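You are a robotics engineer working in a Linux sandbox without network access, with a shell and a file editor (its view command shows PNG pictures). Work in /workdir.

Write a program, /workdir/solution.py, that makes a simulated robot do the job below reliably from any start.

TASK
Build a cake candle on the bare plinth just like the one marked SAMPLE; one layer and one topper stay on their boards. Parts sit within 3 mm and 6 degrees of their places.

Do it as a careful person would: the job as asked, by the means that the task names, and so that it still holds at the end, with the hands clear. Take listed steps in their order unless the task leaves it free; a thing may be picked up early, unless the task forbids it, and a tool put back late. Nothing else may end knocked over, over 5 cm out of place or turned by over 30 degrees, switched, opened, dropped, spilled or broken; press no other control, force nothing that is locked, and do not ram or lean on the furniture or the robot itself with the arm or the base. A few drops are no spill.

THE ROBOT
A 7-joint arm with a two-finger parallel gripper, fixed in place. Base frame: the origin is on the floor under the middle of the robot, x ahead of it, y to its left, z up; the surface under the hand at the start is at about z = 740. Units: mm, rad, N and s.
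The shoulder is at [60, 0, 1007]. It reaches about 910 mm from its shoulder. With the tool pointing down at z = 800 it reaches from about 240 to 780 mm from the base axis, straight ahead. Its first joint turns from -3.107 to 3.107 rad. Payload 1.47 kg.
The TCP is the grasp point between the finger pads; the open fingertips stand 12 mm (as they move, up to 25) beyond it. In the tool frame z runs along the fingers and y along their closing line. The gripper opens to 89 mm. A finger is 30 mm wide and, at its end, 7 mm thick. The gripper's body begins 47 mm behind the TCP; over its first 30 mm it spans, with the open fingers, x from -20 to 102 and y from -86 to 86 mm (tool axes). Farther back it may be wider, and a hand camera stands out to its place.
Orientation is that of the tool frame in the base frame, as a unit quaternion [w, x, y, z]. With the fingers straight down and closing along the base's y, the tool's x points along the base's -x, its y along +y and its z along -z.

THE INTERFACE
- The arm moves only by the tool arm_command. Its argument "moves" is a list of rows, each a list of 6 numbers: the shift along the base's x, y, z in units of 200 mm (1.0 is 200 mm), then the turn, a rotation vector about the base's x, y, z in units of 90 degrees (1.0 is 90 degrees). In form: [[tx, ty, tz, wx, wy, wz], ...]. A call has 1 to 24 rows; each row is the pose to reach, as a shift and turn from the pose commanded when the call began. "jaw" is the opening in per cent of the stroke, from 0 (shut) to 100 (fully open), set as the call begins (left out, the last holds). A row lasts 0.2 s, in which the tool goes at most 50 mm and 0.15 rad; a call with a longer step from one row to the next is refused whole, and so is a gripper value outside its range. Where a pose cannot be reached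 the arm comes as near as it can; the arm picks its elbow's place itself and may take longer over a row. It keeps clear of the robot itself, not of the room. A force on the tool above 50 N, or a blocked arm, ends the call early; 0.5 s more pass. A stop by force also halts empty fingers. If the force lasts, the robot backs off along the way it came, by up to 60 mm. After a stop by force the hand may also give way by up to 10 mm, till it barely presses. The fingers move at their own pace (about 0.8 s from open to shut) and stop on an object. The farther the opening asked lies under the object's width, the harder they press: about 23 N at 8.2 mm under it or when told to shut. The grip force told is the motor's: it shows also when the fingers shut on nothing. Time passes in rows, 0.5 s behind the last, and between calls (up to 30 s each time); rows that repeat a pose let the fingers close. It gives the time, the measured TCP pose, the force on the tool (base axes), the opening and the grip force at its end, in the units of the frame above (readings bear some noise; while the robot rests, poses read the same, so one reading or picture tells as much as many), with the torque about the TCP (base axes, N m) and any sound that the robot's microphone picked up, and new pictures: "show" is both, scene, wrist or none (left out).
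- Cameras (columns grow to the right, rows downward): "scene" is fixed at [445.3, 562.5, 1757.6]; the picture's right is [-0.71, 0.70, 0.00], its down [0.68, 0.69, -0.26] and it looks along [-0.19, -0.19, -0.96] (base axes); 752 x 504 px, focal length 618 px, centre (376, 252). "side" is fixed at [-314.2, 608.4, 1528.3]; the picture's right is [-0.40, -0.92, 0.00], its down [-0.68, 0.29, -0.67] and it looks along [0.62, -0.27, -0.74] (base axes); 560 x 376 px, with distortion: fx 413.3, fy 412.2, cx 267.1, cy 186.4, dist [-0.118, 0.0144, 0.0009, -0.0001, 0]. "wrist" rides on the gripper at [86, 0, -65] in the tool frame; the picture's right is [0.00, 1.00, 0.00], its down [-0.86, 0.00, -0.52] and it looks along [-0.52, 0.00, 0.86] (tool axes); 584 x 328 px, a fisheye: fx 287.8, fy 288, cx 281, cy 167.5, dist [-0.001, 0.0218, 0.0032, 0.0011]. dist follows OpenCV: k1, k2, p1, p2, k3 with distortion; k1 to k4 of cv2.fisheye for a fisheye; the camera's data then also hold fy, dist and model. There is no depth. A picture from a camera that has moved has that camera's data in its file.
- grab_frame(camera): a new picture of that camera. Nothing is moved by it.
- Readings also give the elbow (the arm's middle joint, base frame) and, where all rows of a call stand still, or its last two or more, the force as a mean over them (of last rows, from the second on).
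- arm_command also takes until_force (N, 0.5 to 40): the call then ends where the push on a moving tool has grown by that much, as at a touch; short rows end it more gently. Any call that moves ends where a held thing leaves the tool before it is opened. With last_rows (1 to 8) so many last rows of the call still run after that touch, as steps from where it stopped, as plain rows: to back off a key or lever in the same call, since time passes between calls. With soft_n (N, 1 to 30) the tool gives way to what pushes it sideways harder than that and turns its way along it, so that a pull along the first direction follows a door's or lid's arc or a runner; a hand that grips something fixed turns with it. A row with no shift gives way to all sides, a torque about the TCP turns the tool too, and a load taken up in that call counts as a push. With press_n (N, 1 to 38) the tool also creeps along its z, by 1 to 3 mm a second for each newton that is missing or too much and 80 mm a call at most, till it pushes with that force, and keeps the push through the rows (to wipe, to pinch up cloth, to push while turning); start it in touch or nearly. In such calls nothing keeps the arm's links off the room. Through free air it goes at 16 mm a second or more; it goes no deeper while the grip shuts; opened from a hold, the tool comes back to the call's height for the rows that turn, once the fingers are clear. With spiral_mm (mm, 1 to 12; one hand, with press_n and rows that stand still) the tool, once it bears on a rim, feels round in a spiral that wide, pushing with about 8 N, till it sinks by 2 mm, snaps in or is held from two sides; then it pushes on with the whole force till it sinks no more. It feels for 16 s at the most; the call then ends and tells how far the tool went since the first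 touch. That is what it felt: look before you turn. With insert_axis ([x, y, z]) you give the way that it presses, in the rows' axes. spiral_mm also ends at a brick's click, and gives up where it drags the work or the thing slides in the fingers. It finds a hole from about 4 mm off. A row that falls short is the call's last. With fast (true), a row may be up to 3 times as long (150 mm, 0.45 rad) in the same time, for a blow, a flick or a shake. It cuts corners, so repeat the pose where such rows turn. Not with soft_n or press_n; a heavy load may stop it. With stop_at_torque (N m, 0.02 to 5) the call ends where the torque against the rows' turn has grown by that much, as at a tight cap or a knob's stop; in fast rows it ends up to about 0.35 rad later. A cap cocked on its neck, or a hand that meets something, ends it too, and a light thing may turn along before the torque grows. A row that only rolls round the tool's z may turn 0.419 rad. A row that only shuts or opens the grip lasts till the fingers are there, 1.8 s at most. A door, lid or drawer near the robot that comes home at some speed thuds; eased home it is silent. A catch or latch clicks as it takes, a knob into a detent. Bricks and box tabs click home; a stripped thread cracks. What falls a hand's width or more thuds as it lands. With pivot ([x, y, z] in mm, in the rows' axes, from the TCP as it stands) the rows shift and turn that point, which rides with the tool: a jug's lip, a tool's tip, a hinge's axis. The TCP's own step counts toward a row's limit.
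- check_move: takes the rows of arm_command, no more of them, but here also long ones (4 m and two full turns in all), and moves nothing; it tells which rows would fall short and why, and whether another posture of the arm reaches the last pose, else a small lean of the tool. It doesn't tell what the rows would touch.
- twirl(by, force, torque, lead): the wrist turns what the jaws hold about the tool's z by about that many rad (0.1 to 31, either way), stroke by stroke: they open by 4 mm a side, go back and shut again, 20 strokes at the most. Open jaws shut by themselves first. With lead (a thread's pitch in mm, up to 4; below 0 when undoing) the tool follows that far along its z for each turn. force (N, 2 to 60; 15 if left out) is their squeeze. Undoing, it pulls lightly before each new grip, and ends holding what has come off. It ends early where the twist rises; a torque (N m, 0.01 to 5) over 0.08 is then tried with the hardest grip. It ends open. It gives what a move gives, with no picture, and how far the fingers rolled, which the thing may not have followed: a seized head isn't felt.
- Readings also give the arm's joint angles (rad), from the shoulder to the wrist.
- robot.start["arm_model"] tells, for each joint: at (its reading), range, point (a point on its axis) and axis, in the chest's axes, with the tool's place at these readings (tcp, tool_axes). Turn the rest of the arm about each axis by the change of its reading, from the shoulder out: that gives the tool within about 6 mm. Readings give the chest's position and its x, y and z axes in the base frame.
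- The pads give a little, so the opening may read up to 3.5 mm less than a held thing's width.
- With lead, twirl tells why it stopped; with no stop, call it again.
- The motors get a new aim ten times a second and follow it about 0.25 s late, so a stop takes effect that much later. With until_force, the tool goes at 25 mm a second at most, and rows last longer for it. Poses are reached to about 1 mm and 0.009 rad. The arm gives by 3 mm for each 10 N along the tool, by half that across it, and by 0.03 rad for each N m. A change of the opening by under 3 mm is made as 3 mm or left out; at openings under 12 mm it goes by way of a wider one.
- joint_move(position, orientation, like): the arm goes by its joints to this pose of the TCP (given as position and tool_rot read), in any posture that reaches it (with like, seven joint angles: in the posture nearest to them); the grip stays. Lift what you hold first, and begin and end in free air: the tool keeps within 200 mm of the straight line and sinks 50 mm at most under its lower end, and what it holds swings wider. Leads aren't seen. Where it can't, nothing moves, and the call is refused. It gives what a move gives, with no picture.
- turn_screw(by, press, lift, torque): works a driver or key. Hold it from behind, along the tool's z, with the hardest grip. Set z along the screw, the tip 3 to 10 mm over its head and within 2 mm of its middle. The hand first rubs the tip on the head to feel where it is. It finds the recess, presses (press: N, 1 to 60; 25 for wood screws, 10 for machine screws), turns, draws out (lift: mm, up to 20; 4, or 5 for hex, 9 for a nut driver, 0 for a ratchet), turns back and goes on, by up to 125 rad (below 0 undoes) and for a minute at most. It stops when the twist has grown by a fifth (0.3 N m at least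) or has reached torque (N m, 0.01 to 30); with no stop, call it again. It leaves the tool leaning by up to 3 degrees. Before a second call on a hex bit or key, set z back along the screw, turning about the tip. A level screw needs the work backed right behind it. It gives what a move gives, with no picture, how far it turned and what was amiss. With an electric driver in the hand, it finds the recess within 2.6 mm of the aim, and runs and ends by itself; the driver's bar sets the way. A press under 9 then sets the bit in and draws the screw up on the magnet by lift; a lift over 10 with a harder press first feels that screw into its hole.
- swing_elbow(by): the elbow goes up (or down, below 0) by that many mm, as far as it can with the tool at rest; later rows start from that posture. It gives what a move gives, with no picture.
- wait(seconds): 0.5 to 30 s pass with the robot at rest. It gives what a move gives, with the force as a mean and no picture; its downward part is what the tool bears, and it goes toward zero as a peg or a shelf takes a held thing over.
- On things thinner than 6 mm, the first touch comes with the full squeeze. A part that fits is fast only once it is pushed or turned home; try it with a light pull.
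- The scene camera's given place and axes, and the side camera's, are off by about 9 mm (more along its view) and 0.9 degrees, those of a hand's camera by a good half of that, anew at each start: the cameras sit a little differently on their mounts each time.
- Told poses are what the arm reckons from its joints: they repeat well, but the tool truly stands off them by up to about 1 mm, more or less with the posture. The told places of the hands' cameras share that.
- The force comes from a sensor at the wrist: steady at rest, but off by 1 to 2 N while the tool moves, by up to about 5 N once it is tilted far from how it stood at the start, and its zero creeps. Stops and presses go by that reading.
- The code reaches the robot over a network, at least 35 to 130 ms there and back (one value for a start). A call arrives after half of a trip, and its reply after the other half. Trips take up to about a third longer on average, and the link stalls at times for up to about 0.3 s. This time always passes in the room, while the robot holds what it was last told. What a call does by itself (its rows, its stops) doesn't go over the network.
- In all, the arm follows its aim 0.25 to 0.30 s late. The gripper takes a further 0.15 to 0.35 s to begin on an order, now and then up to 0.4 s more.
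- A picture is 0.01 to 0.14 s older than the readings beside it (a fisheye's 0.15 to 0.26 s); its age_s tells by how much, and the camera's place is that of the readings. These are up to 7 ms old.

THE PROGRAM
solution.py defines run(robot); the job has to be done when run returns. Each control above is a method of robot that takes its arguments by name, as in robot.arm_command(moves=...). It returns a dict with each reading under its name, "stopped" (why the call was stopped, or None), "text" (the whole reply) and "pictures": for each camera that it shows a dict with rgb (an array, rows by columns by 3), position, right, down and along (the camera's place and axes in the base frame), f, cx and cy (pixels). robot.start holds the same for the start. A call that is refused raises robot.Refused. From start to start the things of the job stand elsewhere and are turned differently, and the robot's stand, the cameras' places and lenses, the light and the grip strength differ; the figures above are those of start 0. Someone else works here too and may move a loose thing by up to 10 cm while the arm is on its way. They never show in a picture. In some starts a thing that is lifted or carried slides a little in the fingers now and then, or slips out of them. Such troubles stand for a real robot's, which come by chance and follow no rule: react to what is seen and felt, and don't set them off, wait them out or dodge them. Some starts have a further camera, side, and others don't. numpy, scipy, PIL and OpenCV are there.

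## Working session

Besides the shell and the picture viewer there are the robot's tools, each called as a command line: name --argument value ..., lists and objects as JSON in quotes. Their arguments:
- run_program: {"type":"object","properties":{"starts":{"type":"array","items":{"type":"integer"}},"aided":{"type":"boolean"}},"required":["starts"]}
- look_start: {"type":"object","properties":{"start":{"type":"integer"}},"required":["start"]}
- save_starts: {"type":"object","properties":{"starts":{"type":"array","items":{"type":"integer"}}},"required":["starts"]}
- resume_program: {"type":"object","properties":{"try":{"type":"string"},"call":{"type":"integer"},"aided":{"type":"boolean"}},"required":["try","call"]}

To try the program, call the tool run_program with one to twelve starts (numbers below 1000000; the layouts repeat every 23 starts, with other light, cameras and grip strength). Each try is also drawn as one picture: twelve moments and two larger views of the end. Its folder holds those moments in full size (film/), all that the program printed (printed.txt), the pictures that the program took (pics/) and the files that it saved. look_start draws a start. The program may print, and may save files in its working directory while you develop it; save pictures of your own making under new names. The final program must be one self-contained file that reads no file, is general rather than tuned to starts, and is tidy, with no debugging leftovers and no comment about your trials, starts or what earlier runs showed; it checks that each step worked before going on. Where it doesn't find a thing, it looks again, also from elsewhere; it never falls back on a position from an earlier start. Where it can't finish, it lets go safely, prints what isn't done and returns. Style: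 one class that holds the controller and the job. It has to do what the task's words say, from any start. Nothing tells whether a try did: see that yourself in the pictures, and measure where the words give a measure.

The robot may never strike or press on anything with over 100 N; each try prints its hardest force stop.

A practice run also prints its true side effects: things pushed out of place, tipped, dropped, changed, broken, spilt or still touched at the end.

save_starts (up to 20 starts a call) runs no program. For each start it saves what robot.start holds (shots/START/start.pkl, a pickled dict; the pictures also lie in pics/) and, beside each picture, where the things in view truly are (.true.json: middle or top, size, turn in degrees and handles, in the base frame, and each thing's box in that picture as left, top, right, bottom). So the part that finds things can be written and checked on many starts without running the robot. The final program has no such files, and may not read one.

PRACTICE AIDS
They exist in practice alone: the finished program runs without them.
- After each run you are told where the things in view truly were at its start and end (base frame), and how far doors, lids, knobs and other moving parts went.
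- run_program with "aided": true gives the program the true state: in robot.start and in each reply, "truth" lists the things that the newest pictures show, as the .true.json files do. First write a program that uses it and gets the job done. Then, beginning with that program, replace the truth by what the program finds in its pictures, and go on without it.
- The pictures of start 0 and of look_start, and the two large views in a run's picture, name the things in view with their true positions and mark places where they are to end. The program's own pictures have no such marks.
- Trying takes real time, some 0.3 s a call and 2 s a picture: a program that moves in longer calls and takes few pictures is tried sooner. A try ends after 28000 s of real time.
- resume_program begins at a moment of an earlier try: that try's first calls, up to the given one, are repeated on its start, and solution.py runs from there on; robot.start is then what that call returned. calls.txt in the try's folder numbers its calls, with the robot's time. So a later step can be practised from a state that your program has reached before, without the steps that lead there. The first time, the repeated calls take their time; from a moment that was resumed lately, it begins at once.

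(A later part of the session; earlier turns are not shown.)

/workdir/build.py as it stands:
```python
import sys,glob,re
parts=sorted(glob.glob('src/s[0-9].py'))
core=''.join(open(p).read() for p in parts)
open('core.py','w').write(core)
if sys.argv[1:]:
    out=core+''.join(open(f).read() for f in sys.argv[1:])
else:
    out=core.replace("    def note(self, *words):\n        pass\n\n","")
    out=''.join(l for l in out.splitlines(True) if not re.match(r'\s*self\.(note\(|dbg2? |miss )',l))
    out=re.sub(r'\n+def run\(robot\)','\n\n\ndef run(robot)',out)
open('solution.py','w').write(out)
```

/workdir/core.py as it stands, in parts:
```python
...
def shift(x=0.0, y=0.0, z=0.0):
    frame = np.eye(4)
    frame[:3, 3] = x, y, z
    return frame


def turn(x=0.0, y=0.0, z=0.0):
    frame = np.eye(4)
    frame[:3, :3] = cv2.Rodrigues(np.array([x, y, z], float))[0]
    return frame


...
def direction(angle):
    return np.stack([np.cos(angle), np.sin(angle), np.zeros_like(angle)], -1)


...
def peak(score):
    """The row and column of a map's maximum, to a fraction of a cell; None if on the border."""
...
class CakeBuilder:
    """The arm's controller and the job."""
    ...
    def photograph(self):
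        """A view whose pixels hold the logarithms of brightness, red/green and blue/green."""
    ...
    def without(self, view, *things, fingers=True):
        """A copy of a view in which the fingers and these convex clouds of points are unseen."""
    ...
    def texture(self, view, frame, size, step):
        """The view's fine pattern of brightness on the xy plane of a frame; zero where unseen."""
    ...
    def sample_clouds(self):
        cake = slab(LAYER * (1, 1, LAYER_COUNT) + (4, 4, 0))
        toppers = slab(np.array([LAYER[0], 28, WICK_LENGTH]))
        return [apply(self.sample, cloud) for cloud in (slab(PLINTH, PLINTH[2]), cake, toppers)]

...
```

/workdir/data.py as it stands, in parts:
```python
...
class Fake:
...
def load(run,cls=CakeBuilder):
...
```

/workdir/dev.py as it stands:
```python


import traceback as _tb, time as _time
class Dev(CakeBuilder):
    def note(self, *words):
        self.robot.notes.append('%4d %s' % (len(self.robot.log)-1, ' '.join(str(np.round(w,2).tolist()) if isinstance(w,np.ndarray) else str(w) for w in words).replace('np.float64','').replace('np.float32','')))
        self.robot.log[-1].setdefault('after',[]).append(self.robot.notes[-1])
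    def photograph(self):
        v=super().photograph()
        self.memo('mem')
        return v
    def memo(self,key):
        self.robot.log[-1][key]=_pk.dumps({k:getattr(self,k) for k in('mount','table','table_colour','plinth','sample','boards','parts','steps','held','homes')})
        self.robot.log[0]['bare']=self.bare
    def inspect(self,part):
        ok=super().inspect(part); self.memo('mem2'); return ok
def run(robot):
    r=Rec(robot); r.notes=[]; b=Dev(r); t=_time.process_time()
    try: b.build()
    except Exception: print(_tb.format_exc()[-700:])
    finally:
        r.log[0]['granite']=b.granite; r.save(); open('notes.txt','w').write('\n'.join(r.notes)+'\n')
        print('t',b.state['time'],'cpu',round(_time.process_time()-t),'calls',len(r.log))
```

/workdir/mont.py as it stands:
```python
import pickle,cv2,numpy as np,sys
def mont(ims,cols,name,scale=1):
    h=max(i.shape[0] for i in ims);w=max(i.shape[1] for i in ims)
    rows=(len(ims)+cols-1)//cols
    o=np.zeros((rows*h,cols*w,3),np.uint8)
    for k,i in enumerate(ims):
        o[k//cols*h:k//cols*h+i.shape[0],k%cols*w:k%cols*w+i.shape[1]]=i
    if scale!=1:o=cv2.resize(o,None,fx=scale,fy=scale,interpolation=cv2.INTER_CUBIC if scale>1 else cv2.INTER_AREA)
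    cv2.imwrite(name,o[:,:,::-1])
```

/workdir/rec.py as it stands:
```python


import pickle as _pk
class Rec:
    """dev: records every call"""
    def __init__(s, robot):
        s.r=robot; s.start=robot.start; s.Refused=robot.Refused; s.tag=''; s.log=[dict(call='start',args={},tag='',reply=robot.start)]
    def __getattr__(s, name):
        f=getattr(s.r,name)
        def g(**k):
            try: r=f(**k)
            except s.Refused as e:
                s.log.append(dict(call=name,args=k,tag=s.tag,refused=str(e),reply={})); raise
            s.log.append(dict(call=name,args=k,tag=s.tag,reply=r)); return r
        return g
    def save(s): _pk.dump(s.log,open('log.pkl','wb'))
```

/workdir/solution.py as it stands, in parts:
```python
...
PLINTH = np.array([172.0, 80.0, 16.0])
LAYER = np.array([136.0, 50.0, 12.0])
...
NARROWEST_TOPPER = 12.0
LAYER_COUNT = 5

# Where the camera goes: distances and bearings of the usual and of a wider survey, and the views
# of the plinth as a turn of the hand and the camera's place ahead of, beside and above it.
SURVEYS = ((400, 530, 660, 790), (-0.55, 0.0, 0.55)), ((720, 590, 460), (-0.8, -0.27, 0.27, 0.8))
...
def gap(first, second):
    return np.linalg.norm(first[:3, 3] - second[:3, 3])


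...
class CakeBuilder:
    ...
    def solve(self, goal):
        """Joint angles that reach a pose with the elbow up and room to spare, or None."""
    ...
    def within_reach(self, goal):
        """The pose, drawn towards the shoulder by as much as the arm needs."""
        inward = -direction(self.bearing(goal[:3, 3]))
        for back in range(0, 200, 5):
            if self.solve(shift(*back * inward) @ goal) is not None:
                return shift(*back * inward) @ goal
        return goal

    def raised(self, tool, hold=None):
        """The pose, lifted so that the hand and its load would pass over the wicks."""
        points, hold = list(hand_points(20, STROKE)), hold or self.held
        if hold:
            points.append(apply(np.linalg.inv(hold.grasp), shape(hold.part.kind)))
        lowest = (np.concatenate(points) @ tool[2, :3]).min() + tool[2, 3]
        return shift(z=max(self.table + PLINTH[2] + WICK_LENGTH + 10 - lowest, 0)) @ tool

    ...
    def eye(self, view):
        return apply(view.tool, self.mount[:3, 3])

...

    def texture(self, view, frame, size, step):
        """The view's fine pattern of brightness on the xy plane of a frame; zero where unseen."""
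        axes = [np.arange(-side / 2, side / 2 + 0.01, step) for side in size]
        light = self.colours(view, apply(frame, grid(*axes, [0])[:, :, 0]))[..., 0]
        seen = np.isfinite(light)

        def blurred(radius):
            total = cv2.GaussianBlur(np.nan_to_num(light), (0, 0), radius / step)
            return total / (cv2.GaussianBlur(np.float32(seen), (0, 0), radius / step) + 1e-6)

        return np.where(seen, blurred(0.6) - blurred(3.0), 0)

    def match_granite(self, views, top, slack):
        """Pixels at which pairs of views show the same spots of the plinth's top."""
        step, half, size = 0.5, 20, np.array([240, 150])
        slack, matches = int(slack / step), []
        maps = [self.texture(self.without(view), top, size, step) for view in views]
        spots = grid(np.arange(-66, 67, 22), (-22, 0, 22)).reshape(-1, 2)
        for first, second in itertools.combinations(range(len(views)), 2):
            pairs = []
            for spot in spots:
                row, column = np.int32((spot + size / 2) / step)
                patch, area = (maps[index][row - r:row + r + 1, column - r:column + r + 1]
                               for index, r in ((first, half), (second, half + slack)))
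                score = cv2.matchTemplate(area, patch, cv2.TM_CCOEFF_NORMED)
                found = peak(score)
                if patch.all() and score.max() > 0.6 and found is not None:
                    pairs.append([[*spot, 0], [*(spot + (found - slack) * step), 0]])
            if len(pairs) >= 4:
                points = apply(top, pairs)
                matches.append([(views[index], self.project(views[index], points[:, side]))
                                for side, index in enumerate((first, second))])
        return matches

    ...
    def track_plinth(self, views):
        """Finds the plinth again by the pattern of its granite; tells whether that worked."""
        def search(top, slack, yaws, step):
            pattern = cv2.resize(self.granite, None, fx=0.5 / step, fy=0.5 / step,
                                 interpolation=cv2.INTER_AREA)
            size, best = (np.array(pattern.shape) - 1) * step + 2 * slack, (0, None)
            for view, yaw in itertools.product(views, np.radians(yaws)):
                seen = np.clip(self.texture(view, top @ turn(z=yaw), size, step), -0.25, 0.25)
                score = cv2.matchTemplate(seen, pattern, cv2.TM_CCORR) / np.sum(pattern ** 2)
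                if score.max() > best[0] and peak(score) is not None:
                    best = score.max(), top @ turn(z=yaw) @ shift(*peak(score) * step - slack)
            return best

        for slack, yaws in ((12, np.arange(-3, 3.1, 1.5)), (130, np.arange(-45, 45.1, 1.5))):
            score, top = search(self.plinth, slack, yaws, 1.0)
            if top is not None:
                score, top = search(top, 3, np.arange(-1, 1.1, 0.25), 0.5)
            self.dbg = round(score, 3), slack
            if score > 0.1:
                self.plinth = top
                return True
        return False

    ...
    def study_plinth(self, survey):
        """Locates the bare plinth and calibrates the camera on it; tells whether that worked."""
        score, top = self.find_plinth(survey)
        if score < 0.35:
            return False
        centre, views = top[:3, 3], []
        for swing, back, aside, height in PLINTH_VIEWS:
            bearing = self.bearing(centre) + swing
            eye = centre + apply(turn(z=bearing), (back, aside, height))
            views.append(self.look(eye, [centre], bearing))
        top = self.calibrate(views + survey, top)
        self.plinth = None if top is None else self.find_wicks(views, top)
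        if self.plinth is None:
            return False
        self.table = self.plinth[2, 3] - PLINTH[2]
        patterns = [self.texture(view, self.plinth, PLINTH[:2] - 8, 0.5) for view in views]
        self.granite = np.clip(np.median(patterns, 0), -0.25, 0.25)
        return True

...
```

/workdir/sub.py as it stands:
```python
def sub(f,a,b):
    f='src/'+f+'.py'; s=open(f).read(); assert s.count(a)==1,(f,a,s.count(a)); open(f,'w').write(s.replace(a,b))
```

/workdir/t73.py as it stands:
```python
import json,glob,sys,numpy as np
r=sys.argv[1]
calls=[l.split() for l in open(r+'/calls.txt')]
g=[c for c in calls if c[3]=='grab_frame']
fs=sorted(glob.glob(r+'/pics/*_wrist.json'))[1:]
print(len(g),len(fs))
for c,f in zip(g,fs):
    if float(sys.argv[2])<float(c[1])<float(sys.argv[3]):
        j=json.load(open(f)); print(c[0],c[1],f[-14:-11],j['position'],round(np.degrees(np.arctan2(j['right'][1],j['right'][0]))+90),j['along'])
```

View /workdir/runs/039_start517/pics/153_wrist.png

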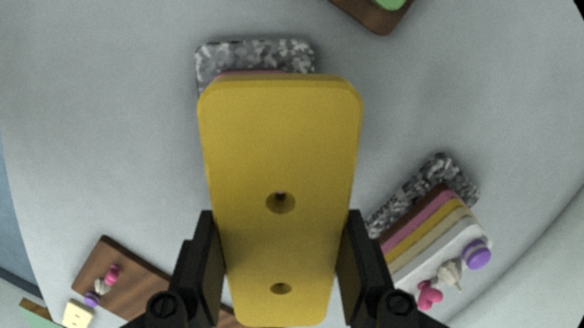

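```bash
cd /workdir && grep -n "plinth" runs/040_start517/notes.txt | head; cat runs/0[23]*/notes.txt | grep -a "plinth ((" | sed 's/.*plinth ((\([0-9.]*\)), \([0-9]*\)).*/\1 \2/' | python3 -c "
import sys,numpy as np
a=np.array([l.split() for l in sys.stdin],float); n=a[a[:,1]==12,0]; print(len(a),np.percentile(n,[0,1,5,25,50,100]),a[a[:,1]>12])"; grep -n "def watch_plinth" -A 20 src/s7.py | cut -d- -f2-
```

```text
24:  86 plinth ((0.977), 12) [438.5, 579.7]
34: 107 plinth ((0.293), 12) [438.6, 579.3]
44: 128 plinth ((0.119), 130) [577.6, 675.0]
1043 [0.101   0.11668 0.1437  0.211   0.254   1.073  ] [[8.7e-02 1.3e+02]
 [8.6e-02 1.3e+02]
 [1.0e-01 1.3e+02]
 [9.6e-02 1.3e+02]
 [8.6e-02 1.3e+02]
 [7.8e-02 1.3e+02]
 [8.6e-02 1.3e+02]
 [8.3e-02 1.3e+02]]
228:    def watch_plinth(self, goal):
        """Checks the plinth's place from beside the goal, where the held part doesn't hide it."""
        over = self.raised(goal)
        upright = hand_axes(heading(over @ turn(y=-np.pi / 4)), 0) if over[2, 2] > -0.85 else over
        sides = [pose(upright[:3, :3], over[:3, 3] + side * upright[:3, 1]) for side in (-115, 115)]
        sides = [self.within_reach(self.raised(side)) for side in sides]
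        sample = outline(self.sample_clouds()[0])

        def cost(side):
            return gap(side, self.tool) + 150 * (distance_to(sample, [side[:3, 3]]) < 50)

        for beside in sorted(sides, key=cost):
            if self.solve(beside) is not None:
                self.travel(beside)
                if self.track_plinth([self.photograph()]):
                    self.note("plinth", self.dbg, self.plinth[:2, 3].round(1))
                    return
        raise Setback("the plinth is no longer where it was")

    def set_aside(self, part, reserved=()):
        """Moves a part into the open, upright or as near to that as can be; False if it can't."""
```

```bash
cd /workdir && cat > mk4.py <<'E'
# cache of plinth-tracking views
from data import *
import re
S=[]; rng=np.random.default_rng(0)
for p in sorted(glob.glob('runs/03[3-8]*/log.pkl')+glob.glob('runs/040*/log.pkl')+glob.glob('runs/02[2-4]*/log.pkl')):
    L=pickle.load(open(p,'rb')); f=Fake(); f.start={k:v for k,v in L[0]['reply'].items() if k!='truth'}
    f.start['pictures']={'wrist':f.start['pictures']['wrist']}
    for i,e in enumerate(L):
        for n in e.get('after',[]):
            m=re.search(r'plinth \(\(([0-9.]+)\), (\d+)\)',n)
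            if m and 'mem' in e and (float(m[1])<0.15 or rng.random()<0.12):
                T=[t for x in L[:i+1] for t in x['reply'].get('truth',[]) if t['name']=='cake plinth']
                st=[x['reply'] for x in L[:i] if 'tool_rot' in x['reply']][-1]
                S.append(dict(run=p[5:17],call=i,score=float(m[1]),slack=int(m[2]),start=f.start,mem=e['mem'],granite=L[0]['granite'],reply={'pictures':{'wrist':e['reply']['pictures']['wrist']}},state={k:st[k] for k in('position','tool_rot','gripper_width')}))
pickle.dump(S,open('track.pkl','wb')); print(len(S))
E
python3 mk4.py; cat > t84.py <<'E'
from data import *
import multiprocessing as mp,sys
S=pickle.load(open('track.pkl','rb'))
def get(s):
    f=Fake(); f.start=s['start']; f.reply=s['reply']; b=CakeBuilder(f)
    for k,v in pickle.loads(s['mem']).items(): setattr(b,k,v)
    b.granite=s['granite']; b.state=s['state']; return b,b.photograph()
def search(b,v,G,top,slack,yaws,step,z):
    pattern=cv2.resize(G,None,fx=0.5/step,fy=0.5/step,interpolation=cv2.INTER_AREA)
    size,best=(np.array(pattern.shape)-1)*step+2*slack,(0,None)
    for yaw in np.radians(yaws):
        seen=np.clip(b.texture(v,top@turn(z=yaw),size,step),-.25,.25)
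        sc=cv2.matchTemplate(seen,pattern,cv2.TM_CCORR)
        if z: sc=sc*step/np.sqrt(np.maximum(cv2.matchTemplate(seen**2,pattern**2,cv2.TM_CCORR),0)+1e-3/step**2)/100
        else: sc=sc/np.sum(pattern**2)
        if sc.max()>best[0] and peak(sc) is not None: best=sc.max(),top@turn(z=yaw)@shift(*peak(sc)*step-slack)
    return best
def two(b,v,G,slack,yaws,z):
    s,t=search(b,v,G,b.plinth,slack,yaws,1.0,z)
    return search(b,v,G,t,3,np.arange(-1,1.1,.25),.5,z)[0] if t is not None else 0
def case(i):
    b,v=get(S[i]); out=[]
    v1=b.without(v,*b.sample_clouds(),fingers=False)
    v2=b.without(v,*b.sample_clouds()); tint=np.linalg.norm(cv2.GaussianBlur(v.image,(0,0),1.0)[...,1:]-b.table_colour[1:],axis=-1); v2.image[tint>0.15]=np.nan
    for vv,z in((v1,0),(v1,1),(v2,0),(v2,1)):
        out+=[two(b,vv,b.granite,12,np.arange(-3,3.1,1.5),z),two(b,vv,b.granite[::-1].copy(),130,np.arange(-45,45.1,1.5),z)]
    return out
if __name__=='__main__':
    with mp.Pool(2) as pool: R=np.array(pool.map(case,range(len(S)),2))
    np.save('track.npy',R); np.set_printoptions(precision=3)
    for k,n in enumerate(['plain','z','grey','grey z']): print(n,'true',np.percentile(R[:,2*k],[0,2,5,10,25,50]),'null',np.percentile(R[:,2*k+1],[50,90,99,100]))
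    for i in np.argsort(R[:,6])[:14]: print(S[i]['run'],S[i]['call'],S[i]['score'],S[i]['slack'],R[i])
E
time python3 t84.py
```

```text
112
plain true [0.059 0.08  0.11  0.119 0.137 0.181] null [0.097 0.12  0.144 0.151]
z true [0.08  0.135 0.148 0.159 0.187 0.244] null [0.146 0.157 0.175 0.176]
grey true [0.038 0.075 0.092 0.1   0.119 0.151] null [0.063 0.077 0.14  0.144]
grey z true [0.093 0.156 0.196 0.21  0.235 0.267] null [0.138 0.152 0.158 0.174]
033_start426 256 0.086 130 [0.059 0.079 0.08  0.132 0.038 0.057 0.093 0.126]
024_start303 214 0.086 130 [0.074 0.086 0.133 0.14  0.063 0.051 0.133 0.147]
035_start441 213 0.083 130 [0.076 0.077 0.131 0.149 0.073 0.058 0.146 0.134]
033_start421 183 0.128 12 [0.128 0.089 0.193 0.139 0.105 0.055 0.191 0.129]
036_start468 181 0.119 12 [0.119 0.106 0.15  0.155 0.092 0.057 0.193 0.144]
024_start306 181 0.118 12 [0.118 0.084 0.167 0.14  0.112 0.06  0.193 0.13 ]
036_start465 182 0.135 12 [0.135 0.091 0.157 0.148 0.092 0.054 0.198 0.146]
022_start231 217 0.111 12 [0.111 0.084 0.185 0.146 0.096 0.052 0.2   0.138]
035_start454 214 0.126 12 [0.126 0.092 0.18  0.131 0.115 0.053 0.201 0.138]
038_start507 243 0.113 12 [0.113 0.097 0.143 0.138 0.099 0.055 0.206 0.134]
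038_start505 247 0.158 12 [0.158 0.097 0.211 0.147 0.106 0.067 0.209 0.144]
024_start309 234 0.147 12 [0.147 0.082 0.206 0.152 0.133 0.054 0.21  0.14 ]
040_start517 128 0.119 130 [0.093 0.094 0.188 0.147 0.083 0.048 0.213 0.136]
022_start234 219 0.131 12 [0.131 0.082 0.179 0.141 0.092 0.046 0.215 0.122]
real	5m8.105s
user	8m29.468s
sys	1m36.889s
```

```bash
cd /workdir && cat > t85.py <<'E'
from t84 import *
cv2.setNumThreads(1)
def hp(x,r,step):
    if not r: return x
    m=np.float32(x!=0); return np.where(x!=0,x-cv2.GaussianBlur(x,(0,0),r/step)/(cv2.GaussianBlur(m,(0,0),r/step)+1e-6),0).astype(np.float32)
def search(b,v,G,top,slack,yaws,step,r):
    pattern=hp(cv2.resize(G,None,fx=0.5/step,fy=0.5/step,interpolation=cv2.INTER_AREA),r,step)
    size,best=(np.array(pattern.shape)-1)*step+2*slack,(0,None)
    for yaw in np.radians(yaws):
        seen=hp(np.clip(b.texture(v,top@turn(z=yaw),size,step),-.25,.25),r,step)
        sc=cv2.matchTemplate(seen,pattern,cv2.TM_CCORR)*step/np.sqrt(np.maximum(cv2.matchTemplate(seen**2,pattern**2,cv2.TM_CCORR),0)+1e-4/step**2)
        if sc.max()>best[0] and peak(sc) is not None: best=sc.max(),top@turn(z=yaw)@shift(*peak(sc)*step-slack)
    return best
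def two(b,v,G,slack,yaws,r):
    s,t=search(b,v,G,b.plinth,slack,yaws,1.0,r)
    return search(b,v,G,t,3,np.arange(-1,1.1,.25),.5,r) if t is not None else (0,None)
def case(i):
    b,v=get(S[i]); out=[]
    v2=b.without(v,*b.sample_clouds()); v3=b.without(v,*b.sample_clouds())
    tint=np.linalg.norm(cv2.GaussianBlur(v.image,(0,0),1.0)[...,1:]-b.table_colour[1:],axis=-1); v2.image[tint>0.15]=np.nan
    G=b.granite; C=G.copy()
    if b.steps[0].done: C[28:-28,22:-22]=0
    N,W=np.arange(-3,3.1,1.5),np.arange(-45,45.1,1.5)
    for vv,g,r in((v2,C,0),(v2,C,1.5),(v3,C,1.5),(v2,C,1.0)):
        s,t=two(b,vv,g,12,N,r)
        out+=[s,two(b,vv,g[::-1].copy(),12,N,r)[0],two(b,vv,g[::-1].copy(),130,W,r)[0]]
    return out
if __name__=='__main__':
    I=np.argsort(np.load('track.npy')[:,6])[:80]
    with mp.Pool(2) as pool: R=np.array(pool.map(case,I,2))
    np.set_printoptions(precision=1)
    for k,n in enumerate(['grey ring','grey ring 1.5','ring 1.5','grey ring 1.0']): print(n,'true',np.percentile(R[:,3*k],[0,2,5,10,25,50]),'narrow null',np.percentile(R[:,3*k+1],[50,90,100]),'wide null',np.percentile(R[:,3*k+2],[50,90,100]))
    for j in range(6): print(S[I[j]]['run'],S[I[j]]['call'],R[j])
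E
time python3 t85.py
```

```text
grey ring true [ 9.2 15.3 20.8 21.6 23.2 25.9] narrow null [ 9.4 10.8 11.9] wide null [12.4 13.2 15.5]
grey ring 1.5 true [ 8.5 15.1 19.8 20.4 22.4 23.5] narrow null [ 9.1 10.5 12.6] wide null [10.5 11.8 12.9]
ring 1.5 true [13.4 14.6 19.8 20.1 22.  23.5] narrow null [ 9.  10.5 12.9] wide null [11.2 12.2 12.8]
grey ring 1.0 true [ 7.2 13.7 18.6 19.1 21.2 22. ] narrow null [ 7.9  9.2 10.8] wide null [ 9.2 10.1 11.9]
033_start426 256 [ 9.2  6.7 12.7  8.5  6.5  9.2 14.1  7.7 10.6  7.2  6.3  7.5]
024_start303 214 [15.   7.7 12.2 14.1  7.3 10.5 13.4  7.2  8.8 12.9  6.9  7.9]
035_start441 213 [15.5  6.5 12.2 15.7  9.2 10.3 15.   9.1 10.3 14.4  8.3  8.7]
033_start421 183 [22.6  9.5 13.  20.7  9.7 10.3 22.  10.9 11.5 19.8  8.4  9.2]
036_start468 181 [22.9  8.7 12.5 22.4  9.3 10.  21.9  8.4 11.5 21.4  8.7  9.3]
024_start306 181 [24.8 10.3 13.5 23.8  9.7 10.5 23.4 10.5 10.7 22.6  8.2  9.4]
real	3m57.337s
user	6m35.436s
sys	1m9.422s
```

```bash
cd /workdir && python3 - <<'E'
from sub import sub
import glob
def where(t):
    f=[p for p in glob.glob('src/s*.py') if t in open(p).read()]; assert len(f)==1,(t,f); return f[0][4:6]
def rep(a,b): sub(where(a),a,b)
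rep('''    def texture(self, view, frame, size, step):
''','''    def texture(self, view, frame, size, step, grain):
''')
rep('blurred(0.6) - blurred(3.0), 0)','blurred(0.6) - blurred(grain), 0)')
rep('self.texture(self.without(view), top, size, step) for','self.texture(self.without(view), top, size, step, 3.0) for')
rep('''        patterns = [self.texture(view, self.plinth, PLINTH[:2] - 8, 0.5) for view in views]
        self.granite = np.clip(np.median(patterns, 0), -0.25, 0.25)
''','''        patterns = [self.texture(view, self.plinth, PLINTH[:2] - 8, 0.5, GRAIN) for view in views]
        self.granite = np.median(patterns, 0)
        along, across, _ = np.int32(PLINTH - 8 - LAYER)
        self.granite[along:-along, across:-across] = 0      # the cake will hide the middle
''')
rep('''                seen = np.clip(self.texture(view, top @ turn(z=yaw), size, step), -0.25, 0.25)
                score = cv2.matchTemplate(seen, pattern, cv2.TM_CCORR) / np.sum(pattern ** 2)
''','''                seen = self.texture(view, top @ turn(z=yaw), size, step, GRAIN)
                match, spread = (cv2.matchTemplate(seen ** power, pattern ** power, cv2.TM_CCORR)
                                 for power in (1, 2))
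                score = match * step / np.sqrt(np.abs(spread) + 1e-4 / step ** 2)
''')
rep('''        for slack, yaws in ((12, np.arange(-3, 3.1, 1.5)), (130,''','''        if self.sample is not None:     # its plinth is of the same stone
            views = [self.without(view, *self.sample_clouds()) for view in views]
        for slack, yaws in ((12, np.arange(-3, 3.1, 1.5)), (130,''')
rep("            if score > 0.1:\n                self.plinth = top","            if score > SURE_MATCH:\n                self.plinth = top")
rep('''LAYER_COUNT = 5
''','''LAYER_COUNT = 5
GRAIN = 1.5                 # the size of the granite's spots
SURE_MATCH = 16.0           # a score for their pattern that chance doesn't reach
''')
rep('''        sides = [self.within_reach(self.raised(side)) for side in sides]
''','')
rep('''        for beside in sorted(sides, key=cost):
            if self.solve(beside) is not None:
''','''        for side in sorted(sides, key=cost):
            beside = self.within_reach(self.raised(side))
            if gap(beside, over) > 70 and self.solve(beside) is not None:
''')
E
python3 build.py; awk 'length>100' solution.py; cat > t86.py <<'E'
# the real tracker on logged views
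from data import *
import multiprocessing as mp,sys,re
cv2.setNumThreads(1)
def case(p):
    run=p[5:-8]; b,V,K=load(run); L=pickle.load(open(p,'rb')); out=[]
    def mem(c):
        for k,v in pickle.loads(L[c]['mem']).items(): setattr(b,k,v)
    first=next(j for j,v in enumerate(V) if pickle.loads(L[v.call]['mem'])['plinth'] is not None); mem(V[first].call)
    pv=V[first-7:first]
    g=np.median([b.texture(v,b.plinth,PLINTH[:2]-8,0.5,GRAIN) for v in pv],0); g[28:-28,22:-22]=0
    def test(tag,views,c,null):
        mem(c); P=b.plinth.copy(); b.granite=g; ok=b.track_plinth(views); sc=b.dbg; d=gap(P,b.plinth)
        T=[t for x in L[:c+1] for t in x['reply'].get('truth',[]) if t['name']=='cake plinth']
        n=np.nan
        if null: b.plinth=P; b.granite=g[::-1].copy(); b.track_plinth(views); n=b.dbg[0]
        out.append((tag,run,c,sc[0],sc[1],d,n))
    rng=np.random.default_rng(1)
    test('survey0',[b.without(v) for v in V[:12]],V[first+2].call,False)
    for j,v in enumerate(V):
        A=' '.join(L[v.call].get('after',[])); m=re.search(r'plinth \(\(([0-9.]+)\)',A)
        if m: test('watch',[v],v.call,rng.random()<0.1)
        elif j>first+2 and abs(b.eye(v)[2]-b.table-310)<4 and all(abs(b.eye(w)[2]-b.table-310)<4 for w in V[j-11:j]) and 'seat' not in A and not (j+1<len(V) and abs(b.eye(V[j+1])[2]-b.table-310)<4): test('survey',[b.without(w) for w in V[j-11:j+1]],v.call,True)
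        else:
            m=re.search(r'seat \w+ \[(-?[0-9.]+), (-?[0-9.]+)',A)
            if m and np.hypot(float(m[1]),float(m[2]))<90: test('close',V[j-1:j+1],v.call,rng.random()<0.1)
    return out
if __name__=='__main__':
    P=sorted(sum((glob.glob(f'runs/{a}*/log.pkl') for a in sys.argv[1:]),[]))
    with mp.Pool(2) as pool: R=sum(pool.map(case,P,1),[])
    np.set_printoptions(precision=1); pickle.dump(R,open('t86.pkl','wb'))
    for tag in('survey0','survey','watch','close'):
        a=np.array([r[3:] for r in R if r[0]==tag])
        if len(a): print(tag,len(a),'true',np.percentile(a[:,0],[0,1,5,25,50]),'moved',np.percentile(a[:,2],[50,95,100]),'null',np.nanpercentile(np.r_[a[:,3],0],[50,100]))
    for r in R:
        if r[3]<19 or r[4]>12: print(r)
E
time python3 t86.py 038 040 035 036
```

```text
survey0 31 true [34.6 34.6 34.6 36.5 37. ] moved [ 0.2  0.8 57. ] null [0. 0.]
survey 1 true [11.6 11.6 11.6 11.6 11.6] moved [0. 0. 0.] null [ 5.8 11.6]
watch 305 true [14.  17.  20.1 23.  24.8] moved [0.4 1.1 2. ] null [0. 0.]
close 308 true [19.3 19.6 20.7 22.9 24.9] moved [0.5 1.3 3.6] null [11.1 12.3]
('watch', '035_start441', 213, np.float32(14.045), 130, np.float64(0.0), nan)
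('watch', '035_start453', 182, np.float32(18.857), 12, np.float64(0.08676667966473535), nan)
('survey0', '036_start463', 126, np.float32(37.546), 130, np.float64(56.99689649242829), nan)
('watch', '038_start503', 197, np.float32(18.282), 12, np.float64(0.12039726184090593), nan)
('watch', '038_start507', 96, np.float32(17.881), 12, np.float64(0.5069326996799991), nan)
('watch', '038_start507', 155, np.float32(16.778), 12, np.float64(0.777137552283778), nan)
('watch', '038_start507', 290, np.float32(17.011), 12, np.float64(0.3261599209442913), nan)
('watch', '038_start509', 258, np.float32(18.986), 12, np.float64(0.6240183528173328), nan)
('watch', '038_start510', 284, np.float32(15.981), 130, np.float64(0.0), nan)
('watch', '040_start517', 128, np.float32(18.624), 12, np.float64(0.4628805969771155), nan)
('survey', '040_start517', 192, np.float32(11.571), 130, np.float64(0.0), np.float32(11.631))
real	2m41.129s
user	4m20.907s
sys	0m23.907s
```

```bash
cd /workdir && sed -i 's/SURE_MATCH = 16.0 /SURE_MATCH = 15.0 /' src/s0.py && python3 build.py && sed -i 's/rng=np.random.default_rng(1)/rng=np.random.default_rng(int(run.split("start")[1]))/; s/rng.random()<0.1)/rng.random()<0.25)/g' t86.py && ls -d runs/0[23]*/log.pkl | cut -c6-8 | uniq -c | tr '\n' ' '; time python3 t86.py 033 034 024 032 031
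```

```text
      6 020       4 021      12 022       2 023      12 024       6 026       1 027       8 028       5 029       1 030       8 031       8 032      12 033      12 035      12 036       6 038 
Still running in the background as job /tmp/bash_jobs.1000/a29504a85ecf (pid 12913).
```

```bash
cat /tmp/bash_jobs.1000/a29504a85ecf/stdout | cut -c1-140 | sed 's/np.float..//g' | tail -50; tail -3 /tmp/bash_jobs.1000/a29504a85ecf/stderr
```

```text
      6 020       4 021      12 022       2 023      12 024       6 026       1 027       8 028       5 029       1 030       8 031       8 
survey 47 true [21.6 22.  23.9 28.3 28.9] moved [0.5 1.3 1.6] null [12.  13.7]
watch 319 true [12.1 19.  21.3 23.8 25.5] moved [0.4 1.1 2.4] null [10.9 12.6]
close 361 true [15.7 19.  20.6 23.5 25.5] moved [0.5 1.3 2.7] null [11.2 13.5]
('watch', '024_start300', 217, (18.717), 12, (0.8827339526139213), nan)
('watch', '024_start303', 214, (13.127), 130, (0.0), nan)
('close', '031_start406', 218, (15.73), 12, (0.5732356085426855), (11.857))
('close', '031_start406', 252, (17.795), 12, (1.1631809947935743), nan)
('close', '031_start406', 280, (15.92), 12, (1.0169604201236495), nan)
('close', '031_start413', 355, (18.905), 12, (0.11480658039405794), (10.513))
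('survey0', '032_start414', 129, (37.111), 130, (74.36231718663993), nan)
('watch', '033_start426', 256, (12.105), 130, (0.0), nan)
('survey0', '033_start429', 85, (38.127), 130, (57.222215108222045), nan)
('watch', '033_start430', 210, (17.762), 12, (0.6019032404803376), nan)
real	11m36.519s
user	19m33.379s
sys	2m55.008s
```

```bash
cd /workdir && time python3 t77.py 0 200 292; python3 build.py rec.py dev.py
```

```text
92 92 extra actions [66  3 17  3  3]
real	3m22.591s
user	6m33.463s
sys	0m5.035s
```

run_program --starts '[517,518,507]' --aided true

```text
start 517: the program ran to its end; ended at 499 s after 295 calls; force stops 0; side effects: none; picture: runs/041_start517/film.png
truly, at the start (base frame, mm): cake plinth middle [438.0, 579.0, 791.0], turned -21.0 degrees; brown wax layer middle [741.0, 399.0, 758.0], turned -66.0 degrees; pink wax layer middle [594.0, 334.0, 758.0], turned -66.0 degrees; yellow wax layer middle [183.0, 647.0, 758.0], turned -53.0 degrees; cream wax layer middle [667.0, 367.0, 758.0], turned -66.0 degrees; white wax layer middle [247.0, 694.0, 758.0], turned -53.0 degrees; cream swirl middle [130.0, 607.0, 761.0], turned -53.0 degrees; cream swirl middle [534.0, 307.0, 761.0], turned -66.0 degrees; wax macaron middle [555.0, 260.0, 756.0], turned -66.0 degrees; wax heart middle [513.0, 355.0, 759.0], turned -66.0 degrees; wax strawberry middle [99.0, 649.0, 759.0], turned -53.0 degrees; wax blueberry middle [161.0, 565.0, 756.0], turned -53.0 degrees; strawberry layer board middle [220.0, 674.0, 751.0], turned -53.0 degrees
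truly, at the end (base frame, mm): cake plinth middle [438.0, 580.0, 791.0], turned -21.0 degrees; brown wax layer middle [438.0, 580.0, 762.0], turned -22.0 degrees; pink wax layer middle [439.0, 580.0, 774.0], turned -22.0 degrees; yellow wax layer middle [438.0, 580.0, 786.0], turned -21.0 degrees; cream wax layer middle [439.0, 580.0, 798.0], turned -22.0 degrees; white wax layer middle [439.0, 579.0, 810.0], turned -23.0 degrees; cream swirl middle [462.0, 571.0, 825.0], turned -22.0 degrees; cream swirl middle [414.0, 589.0, 825.0], turned -19.0 degrees; wax macaron middle [391.0, 599.0, 820.0], turned -20.0 degrees; wax heart middle [439.0, 580.0, 823.0], turned -23.0 degrees; wax strawberry middle [486.0, 560.0, 823.0], turned -24.0 degrees; green wax layer middle [311.0, 742.0, 758.0], turned -53.0 degrees; strawberry layer board middle [220.0, 674.0, 751.0], turned -53.0 degrees; wax blueberry middle [161.0, 565.0, 756.0], turned -53.0 degrees; sample cake candle middle [574.0, 676.0, 791.0], turned -58.0 degrees; macaron layer board middle [636.0, 352.0, 751.0], turned -66.0 degrees
The sample, from the bottom up: brown, pink, yellow, cream, white, heart, strawberry, macaron
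The cake candle is finished.
t 499.3 cpu 49 calls 296

start 518: the program ran to its end; ended at 550 s after 309 calls; force stops 0; side effects: none; picture: runs/041_start518/film.png
truly, at the start (base frame, mm): cake plinth middle [396.0, 515.0, 791.0], turned -41.0 degrees; brown wax layer middle [734.0, 426.0, 758.0], turned -48.0 degrees; pink wax layer middle [615.0, 319.0, 758.0], turned -48.0 degrees; yellow wax layer middle [188.0, 616.0, 758.0], turned -47.0 degrees; cream wax layer middle [675.0, 373.0, 758.0], turned -48.0 degrees; white wax layer middle [246.0, 671.0, 758.0], turned -47.0 degrees; cream swirl middle [140.0, 570.0, 761.0], turned -47.0 degrees; cream swirl middle [566.0, 275.0, 761.0], turned -48.0 degrees; wax macaron middle [601.0, 236.0, 756.0], turned -48.0 degrees; wax heart middle [531.0, 314.0, 759.0], turned -48.0 degrees; wax strawberry middle [105.0, 608.0, 759.0], turned -47.0 degrees
truly, at the end (base frame, mm): cake plinth middle [396.0, 515.0, 791.0], turned -41.0 degrees; brown wax layer middle [396.0, 515.0, 762.0], turned -41.0 degrees; pink wax layer middle [396.0, 515.0, 774.0], turned -41.0 degrees; yellow wax layer middle [396.0, 516.0, 786.0], turned -41.0 degrees; cream wax layer middle [396.0, 515.0, 798.0], turned -41.0 degrees; white wax layer middle [396.0, 515.0, 810.0], turned -42.0 degrees; cream swirl middle [415.0, 498.0, 825.0], turned -40.0 degrees; cream swirl middle [376.0, 532.0, 825.0], turned -42.0 degrees; wax macaron middle [357.0, 550.0, 820.0], turned -41.0 degrees; wax heart middle [396.0, 515.0, 823.0], turned -41.0 degrees; wax strawberry middle [435.0, 481.0, 823.0], turned -42.0 degrees; wax blueberry middle [176.0, 533.0, 756.0], turned -47.0 degrees; strawberry layer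 board middle [222.0, 647.0, 751.0], turned -47.0 degrees; green wax layer middle [304.0, 726.0, 758.0], turned -47.0 degrees; sample cake candle middle [543.0, 664.0, 791.0], turned -24.0 degrees; macaron layer board middle [649.0, 350.0, 751.0], turned -48.0 degrees
The sample, from the bottom up: brown, pink, yellow, cream, white, heart, strawberry, macaron
The cake candle is finished.
t 550.0 cpu 57 calls 310

start 507: the program ran to its end; ended at 461 s after 261 calls; force stops 0; side effects: none; picture: runs/041_start507/film.png
truly, at the start (base frame, mm): cake plinth middle [453.0, 558.0, 791.0], turned -151.0 degrees; brown wax layer middle [622.0, 425.0, 758.0], turned -40.0 degrees; pink wax layer middle [519.0, 303.0, 758.0], turned -40.0 degrees; yellow wax layer middle [232.0, 658.0, 758.0], turned -50.0 degrees; cream wax layer middle [571.0, 364.0, 758.0], turned -40.0 degrees; white wax layer middle [293.0, 710.0, 758.0], turned -50.0 degrees; cream swirl middle [181.0, 616.0, 761.0], turned -50.0 degrees; cream swirl middle [477.0, 252.0, 761.0], turned -40.0 degrees; wax macaron middle [516.0, 219.0, 756.0], turned -40.0 degrees; wax heart middle [437.0, 286.0, 759.0], turned -40.0 degrees; wax strawberry middle [148.0, 656.0, 759.0], turned -50.0 degrees; wax blueberry middle [215.0, 576.0, 756.0], turned -50.0 degrees; macaron layer board middle [549.0, 338.0, 751.0], turned -40.0 degrees; strawberry layer board middle [267.0, 688.0, 751.0], turned -50.0 degrees
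truly, at the end (base frame, mm): cake plinth middle [453.0, 558.0, 791.0], turned -151.0 degrees; brown wax layer middle [452.0, 558.0, 762.0], turned 29.0 degrees; pink wax layer middle [453.0, 558.0, 774.0], turned 29.0 degrees; yellow wax layer middle [453.0, 558.0, 786.0], turned -150.0 degrees; cream wax layer middle [452.0, 558.0, 798.0], turned 29.0 degrees; white wax layer middle [453.0, 558.0, 810.0], turned -150.0 degrees; cream swirl middle [431.0, 546.0, 825.0], turned 28.0 degrees; cream swirl middle [475.0, 571.0, 825.0], turned 32.0 degrees; wax macaron middle [498.0, 584.0, 820.0], turned -150.0 degrees; wax heart middle [453.0, 558.0, 823.0], turned 30.0 degrees; wax strawberry middle [408.0, 532.0, 823.0], turned 28.0 degrees; wax blueberry middle [215.0, 576.0, 756.0], turned -50.0 degrees; strawberry layer board middle [267.0, 688.0, 751.0], turned -50.0 degrees; green wax layer middle [354.0, 761.0, 758.0], turned -50.0 degrees; sample cake candle middle [597.0, 674.0, 791.0], turned -65.0 degrees; macaron layer board middle [549.0, 338.0, 751.0], turned -40.0 degrees
The sample, from the bottom up: brown, pink, yellow, cream, white, heart, strawberry, macaron
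The cake candle is finished.
t 460.8 cpu 38 calls 262
```

View /workdir/runs/039_start518/film.png

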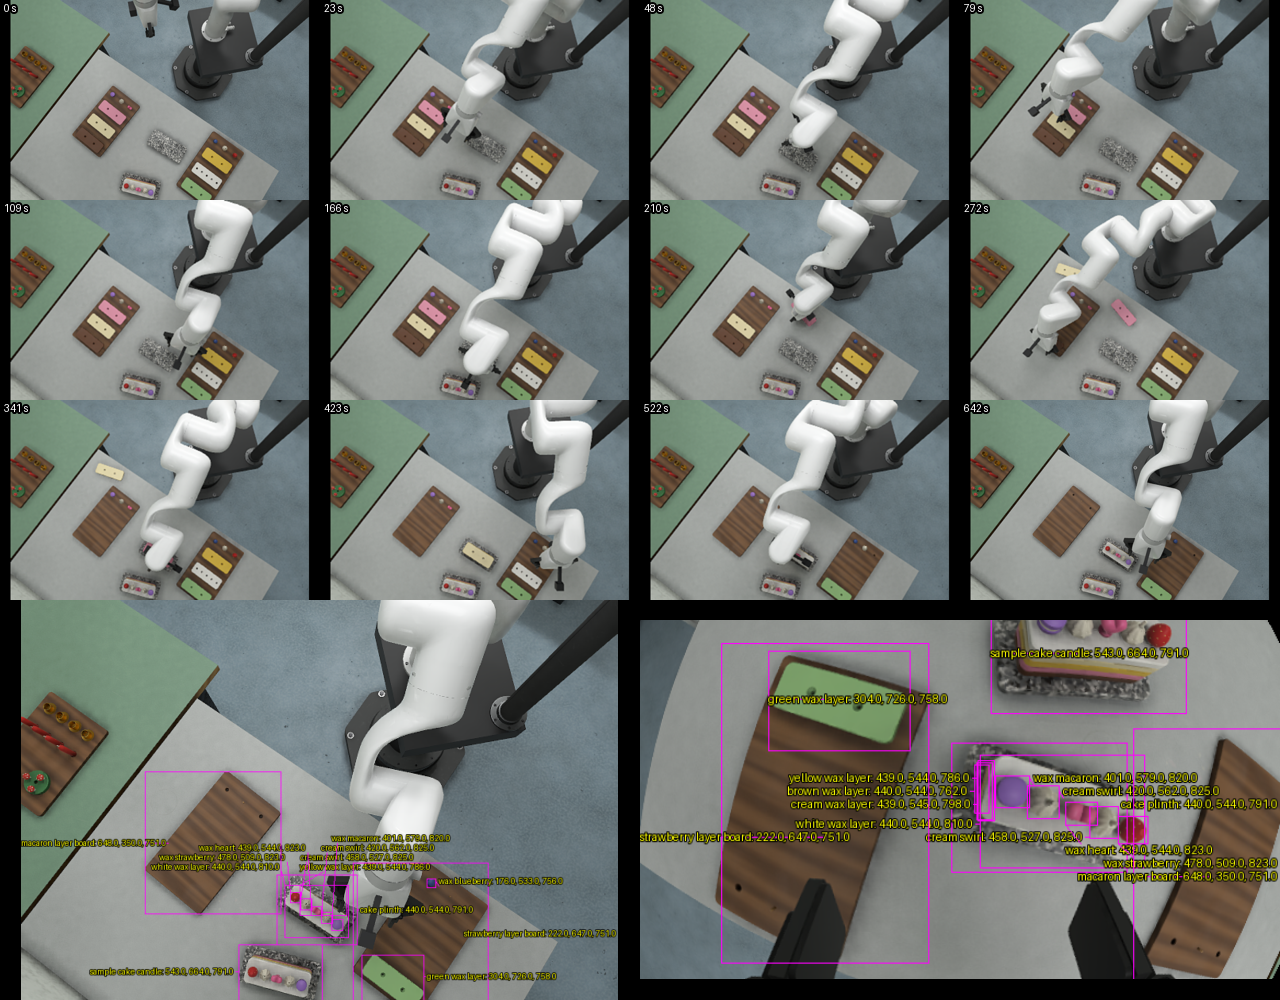

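```bash
cd /workdir && python3 t73.py runs/039_start518 90 400 | cut -c1-50 | paste - - | column -t | cut -c1-130
```

```text
bash: column: command not found
```

```bash
cd /workdir && python3 - <<'E'
s=open('t86.py').read()
s=s.replace("mem(c); P=b.plinth.copy(); b.granite=g;","""if tag=='survey0' or tag!='survey' and not null: return
        null=False
        mem(c); P=b.plinth.copy(); b.granite=g; b.plinth=shift(*rng.uniform(15,100)*direction(rng.uniform(0,6.3)))@P@turn(z=rng.uniform(-.5,.5));""")
s=s.replace("if r[3]<19 or r[4]>12: print(r)","if r[5]>3: print(r[:3],round(float(r[3]),1),round(r[5]))")
open('t87.py','w').write(s)
E
time python3 t87.py 031 035 041 038
```

```text
survey 30 true [21.7 21.9 22.4 27.6 28.9] moved [0.5 1.3 1.5] null [0. 0.]
watch 62 true [16.  16.6 19.9 23.5 25.2] moved [0.4 1.1 1.4] null [0. 0.]
close 73 true [17.8 19.1 20.8 24.4 25.8] moved [0.4 1.1 1.2] null [0. 0.]
real	6m3.495s
user	10m22.546s
sys	1m33.139s
```

```bash
cd /workdir && python3 build.py && diff final_v7.py solution.py; awk 'length>100' solution.py | wc -l; cp solution.py final_v8.py; cp -r src src_v8
```

```text
36a37,38
> GRAIN = 1.5                 # the size of the granite's spots
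> SURE_MATCH = 15.0           # a score for their pattern that chance doesn't reach
557c559
<     def texture(self, view, frame, size, step):
---
>     def texture(self, view, frame, size, step, grain):
567c569
<         return np.where(seen, blurred(0.6) - blurred(3.0), 0)
---
>         return np.where(seen, blurred(0.6) - blurred(grain), 0)
573c575
<         maps = [self.texture(self.without(view), top, size, step) for view in views]
---
>         maps = [self.texture(self.without(view), top, size, step, 3.0) for view in views]
888,889c890,893
<                 seen = np.clip(self.texture(view, top @ turn(z=yaw), size, step), -0.25, 0.25)
<                 score = cv2.matchTemplate(seen, pattern, cv2.TM_CCORR) / np.sum(pattern ** 2)
---
>                 seen = self.texture(view, top @ turn(z=yaw), size, step, GRAIN)
>                 match, spread = (cv2.matchTemplate(seen ** power, pattern ** power, cv2.TM_CCORR)
>                                  for power in (1, 2))
>                 score = match * step / np.sqrt(np.abs(spread) + 1e-4 / step ** 2)
893a898,899
>         if self.sample is not None:     # its plinth is of the same stone
>             views = [self.without(view, *self.sample_clouds()) for view in views]
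898c904
<             if score > 0.1:
---
>             if score > SURE_MATCH:
961,962c967,970
<         patterns = [self.texture(view, self.plinth, PLINTH[:2] - 8, 0.5) for view in views]
<         self.granite = np.clip(np.median(patterns, 0), -0.25, 0.25)
---
>         patterns = [self.texture(view, self.plinth, PLINTH[:2] - 8, 0.5, GRAIN) for view in views]
>         self.granite = np.median(patterns, 0)
>         along, across, _ = np.int32(PLINTH - 8 - LAYER)
>         self.granite[along:-along, across:-across] = 0      # the cake will hide the middle
1318d1325
<         sides = [self.within_reach(self.raised(side)) for side in sides]
1324,1325c1331,1333
<         for beside in sorted(sides, key=cost):
<             if self.solve(beside) is not None:
---
>         for side in sorted(sides, key=cost):
>             beside = self.within_reach(self.raised(side))
>             if gap(beside, over) > 70 and self.solve(beside) is not None:
0
```

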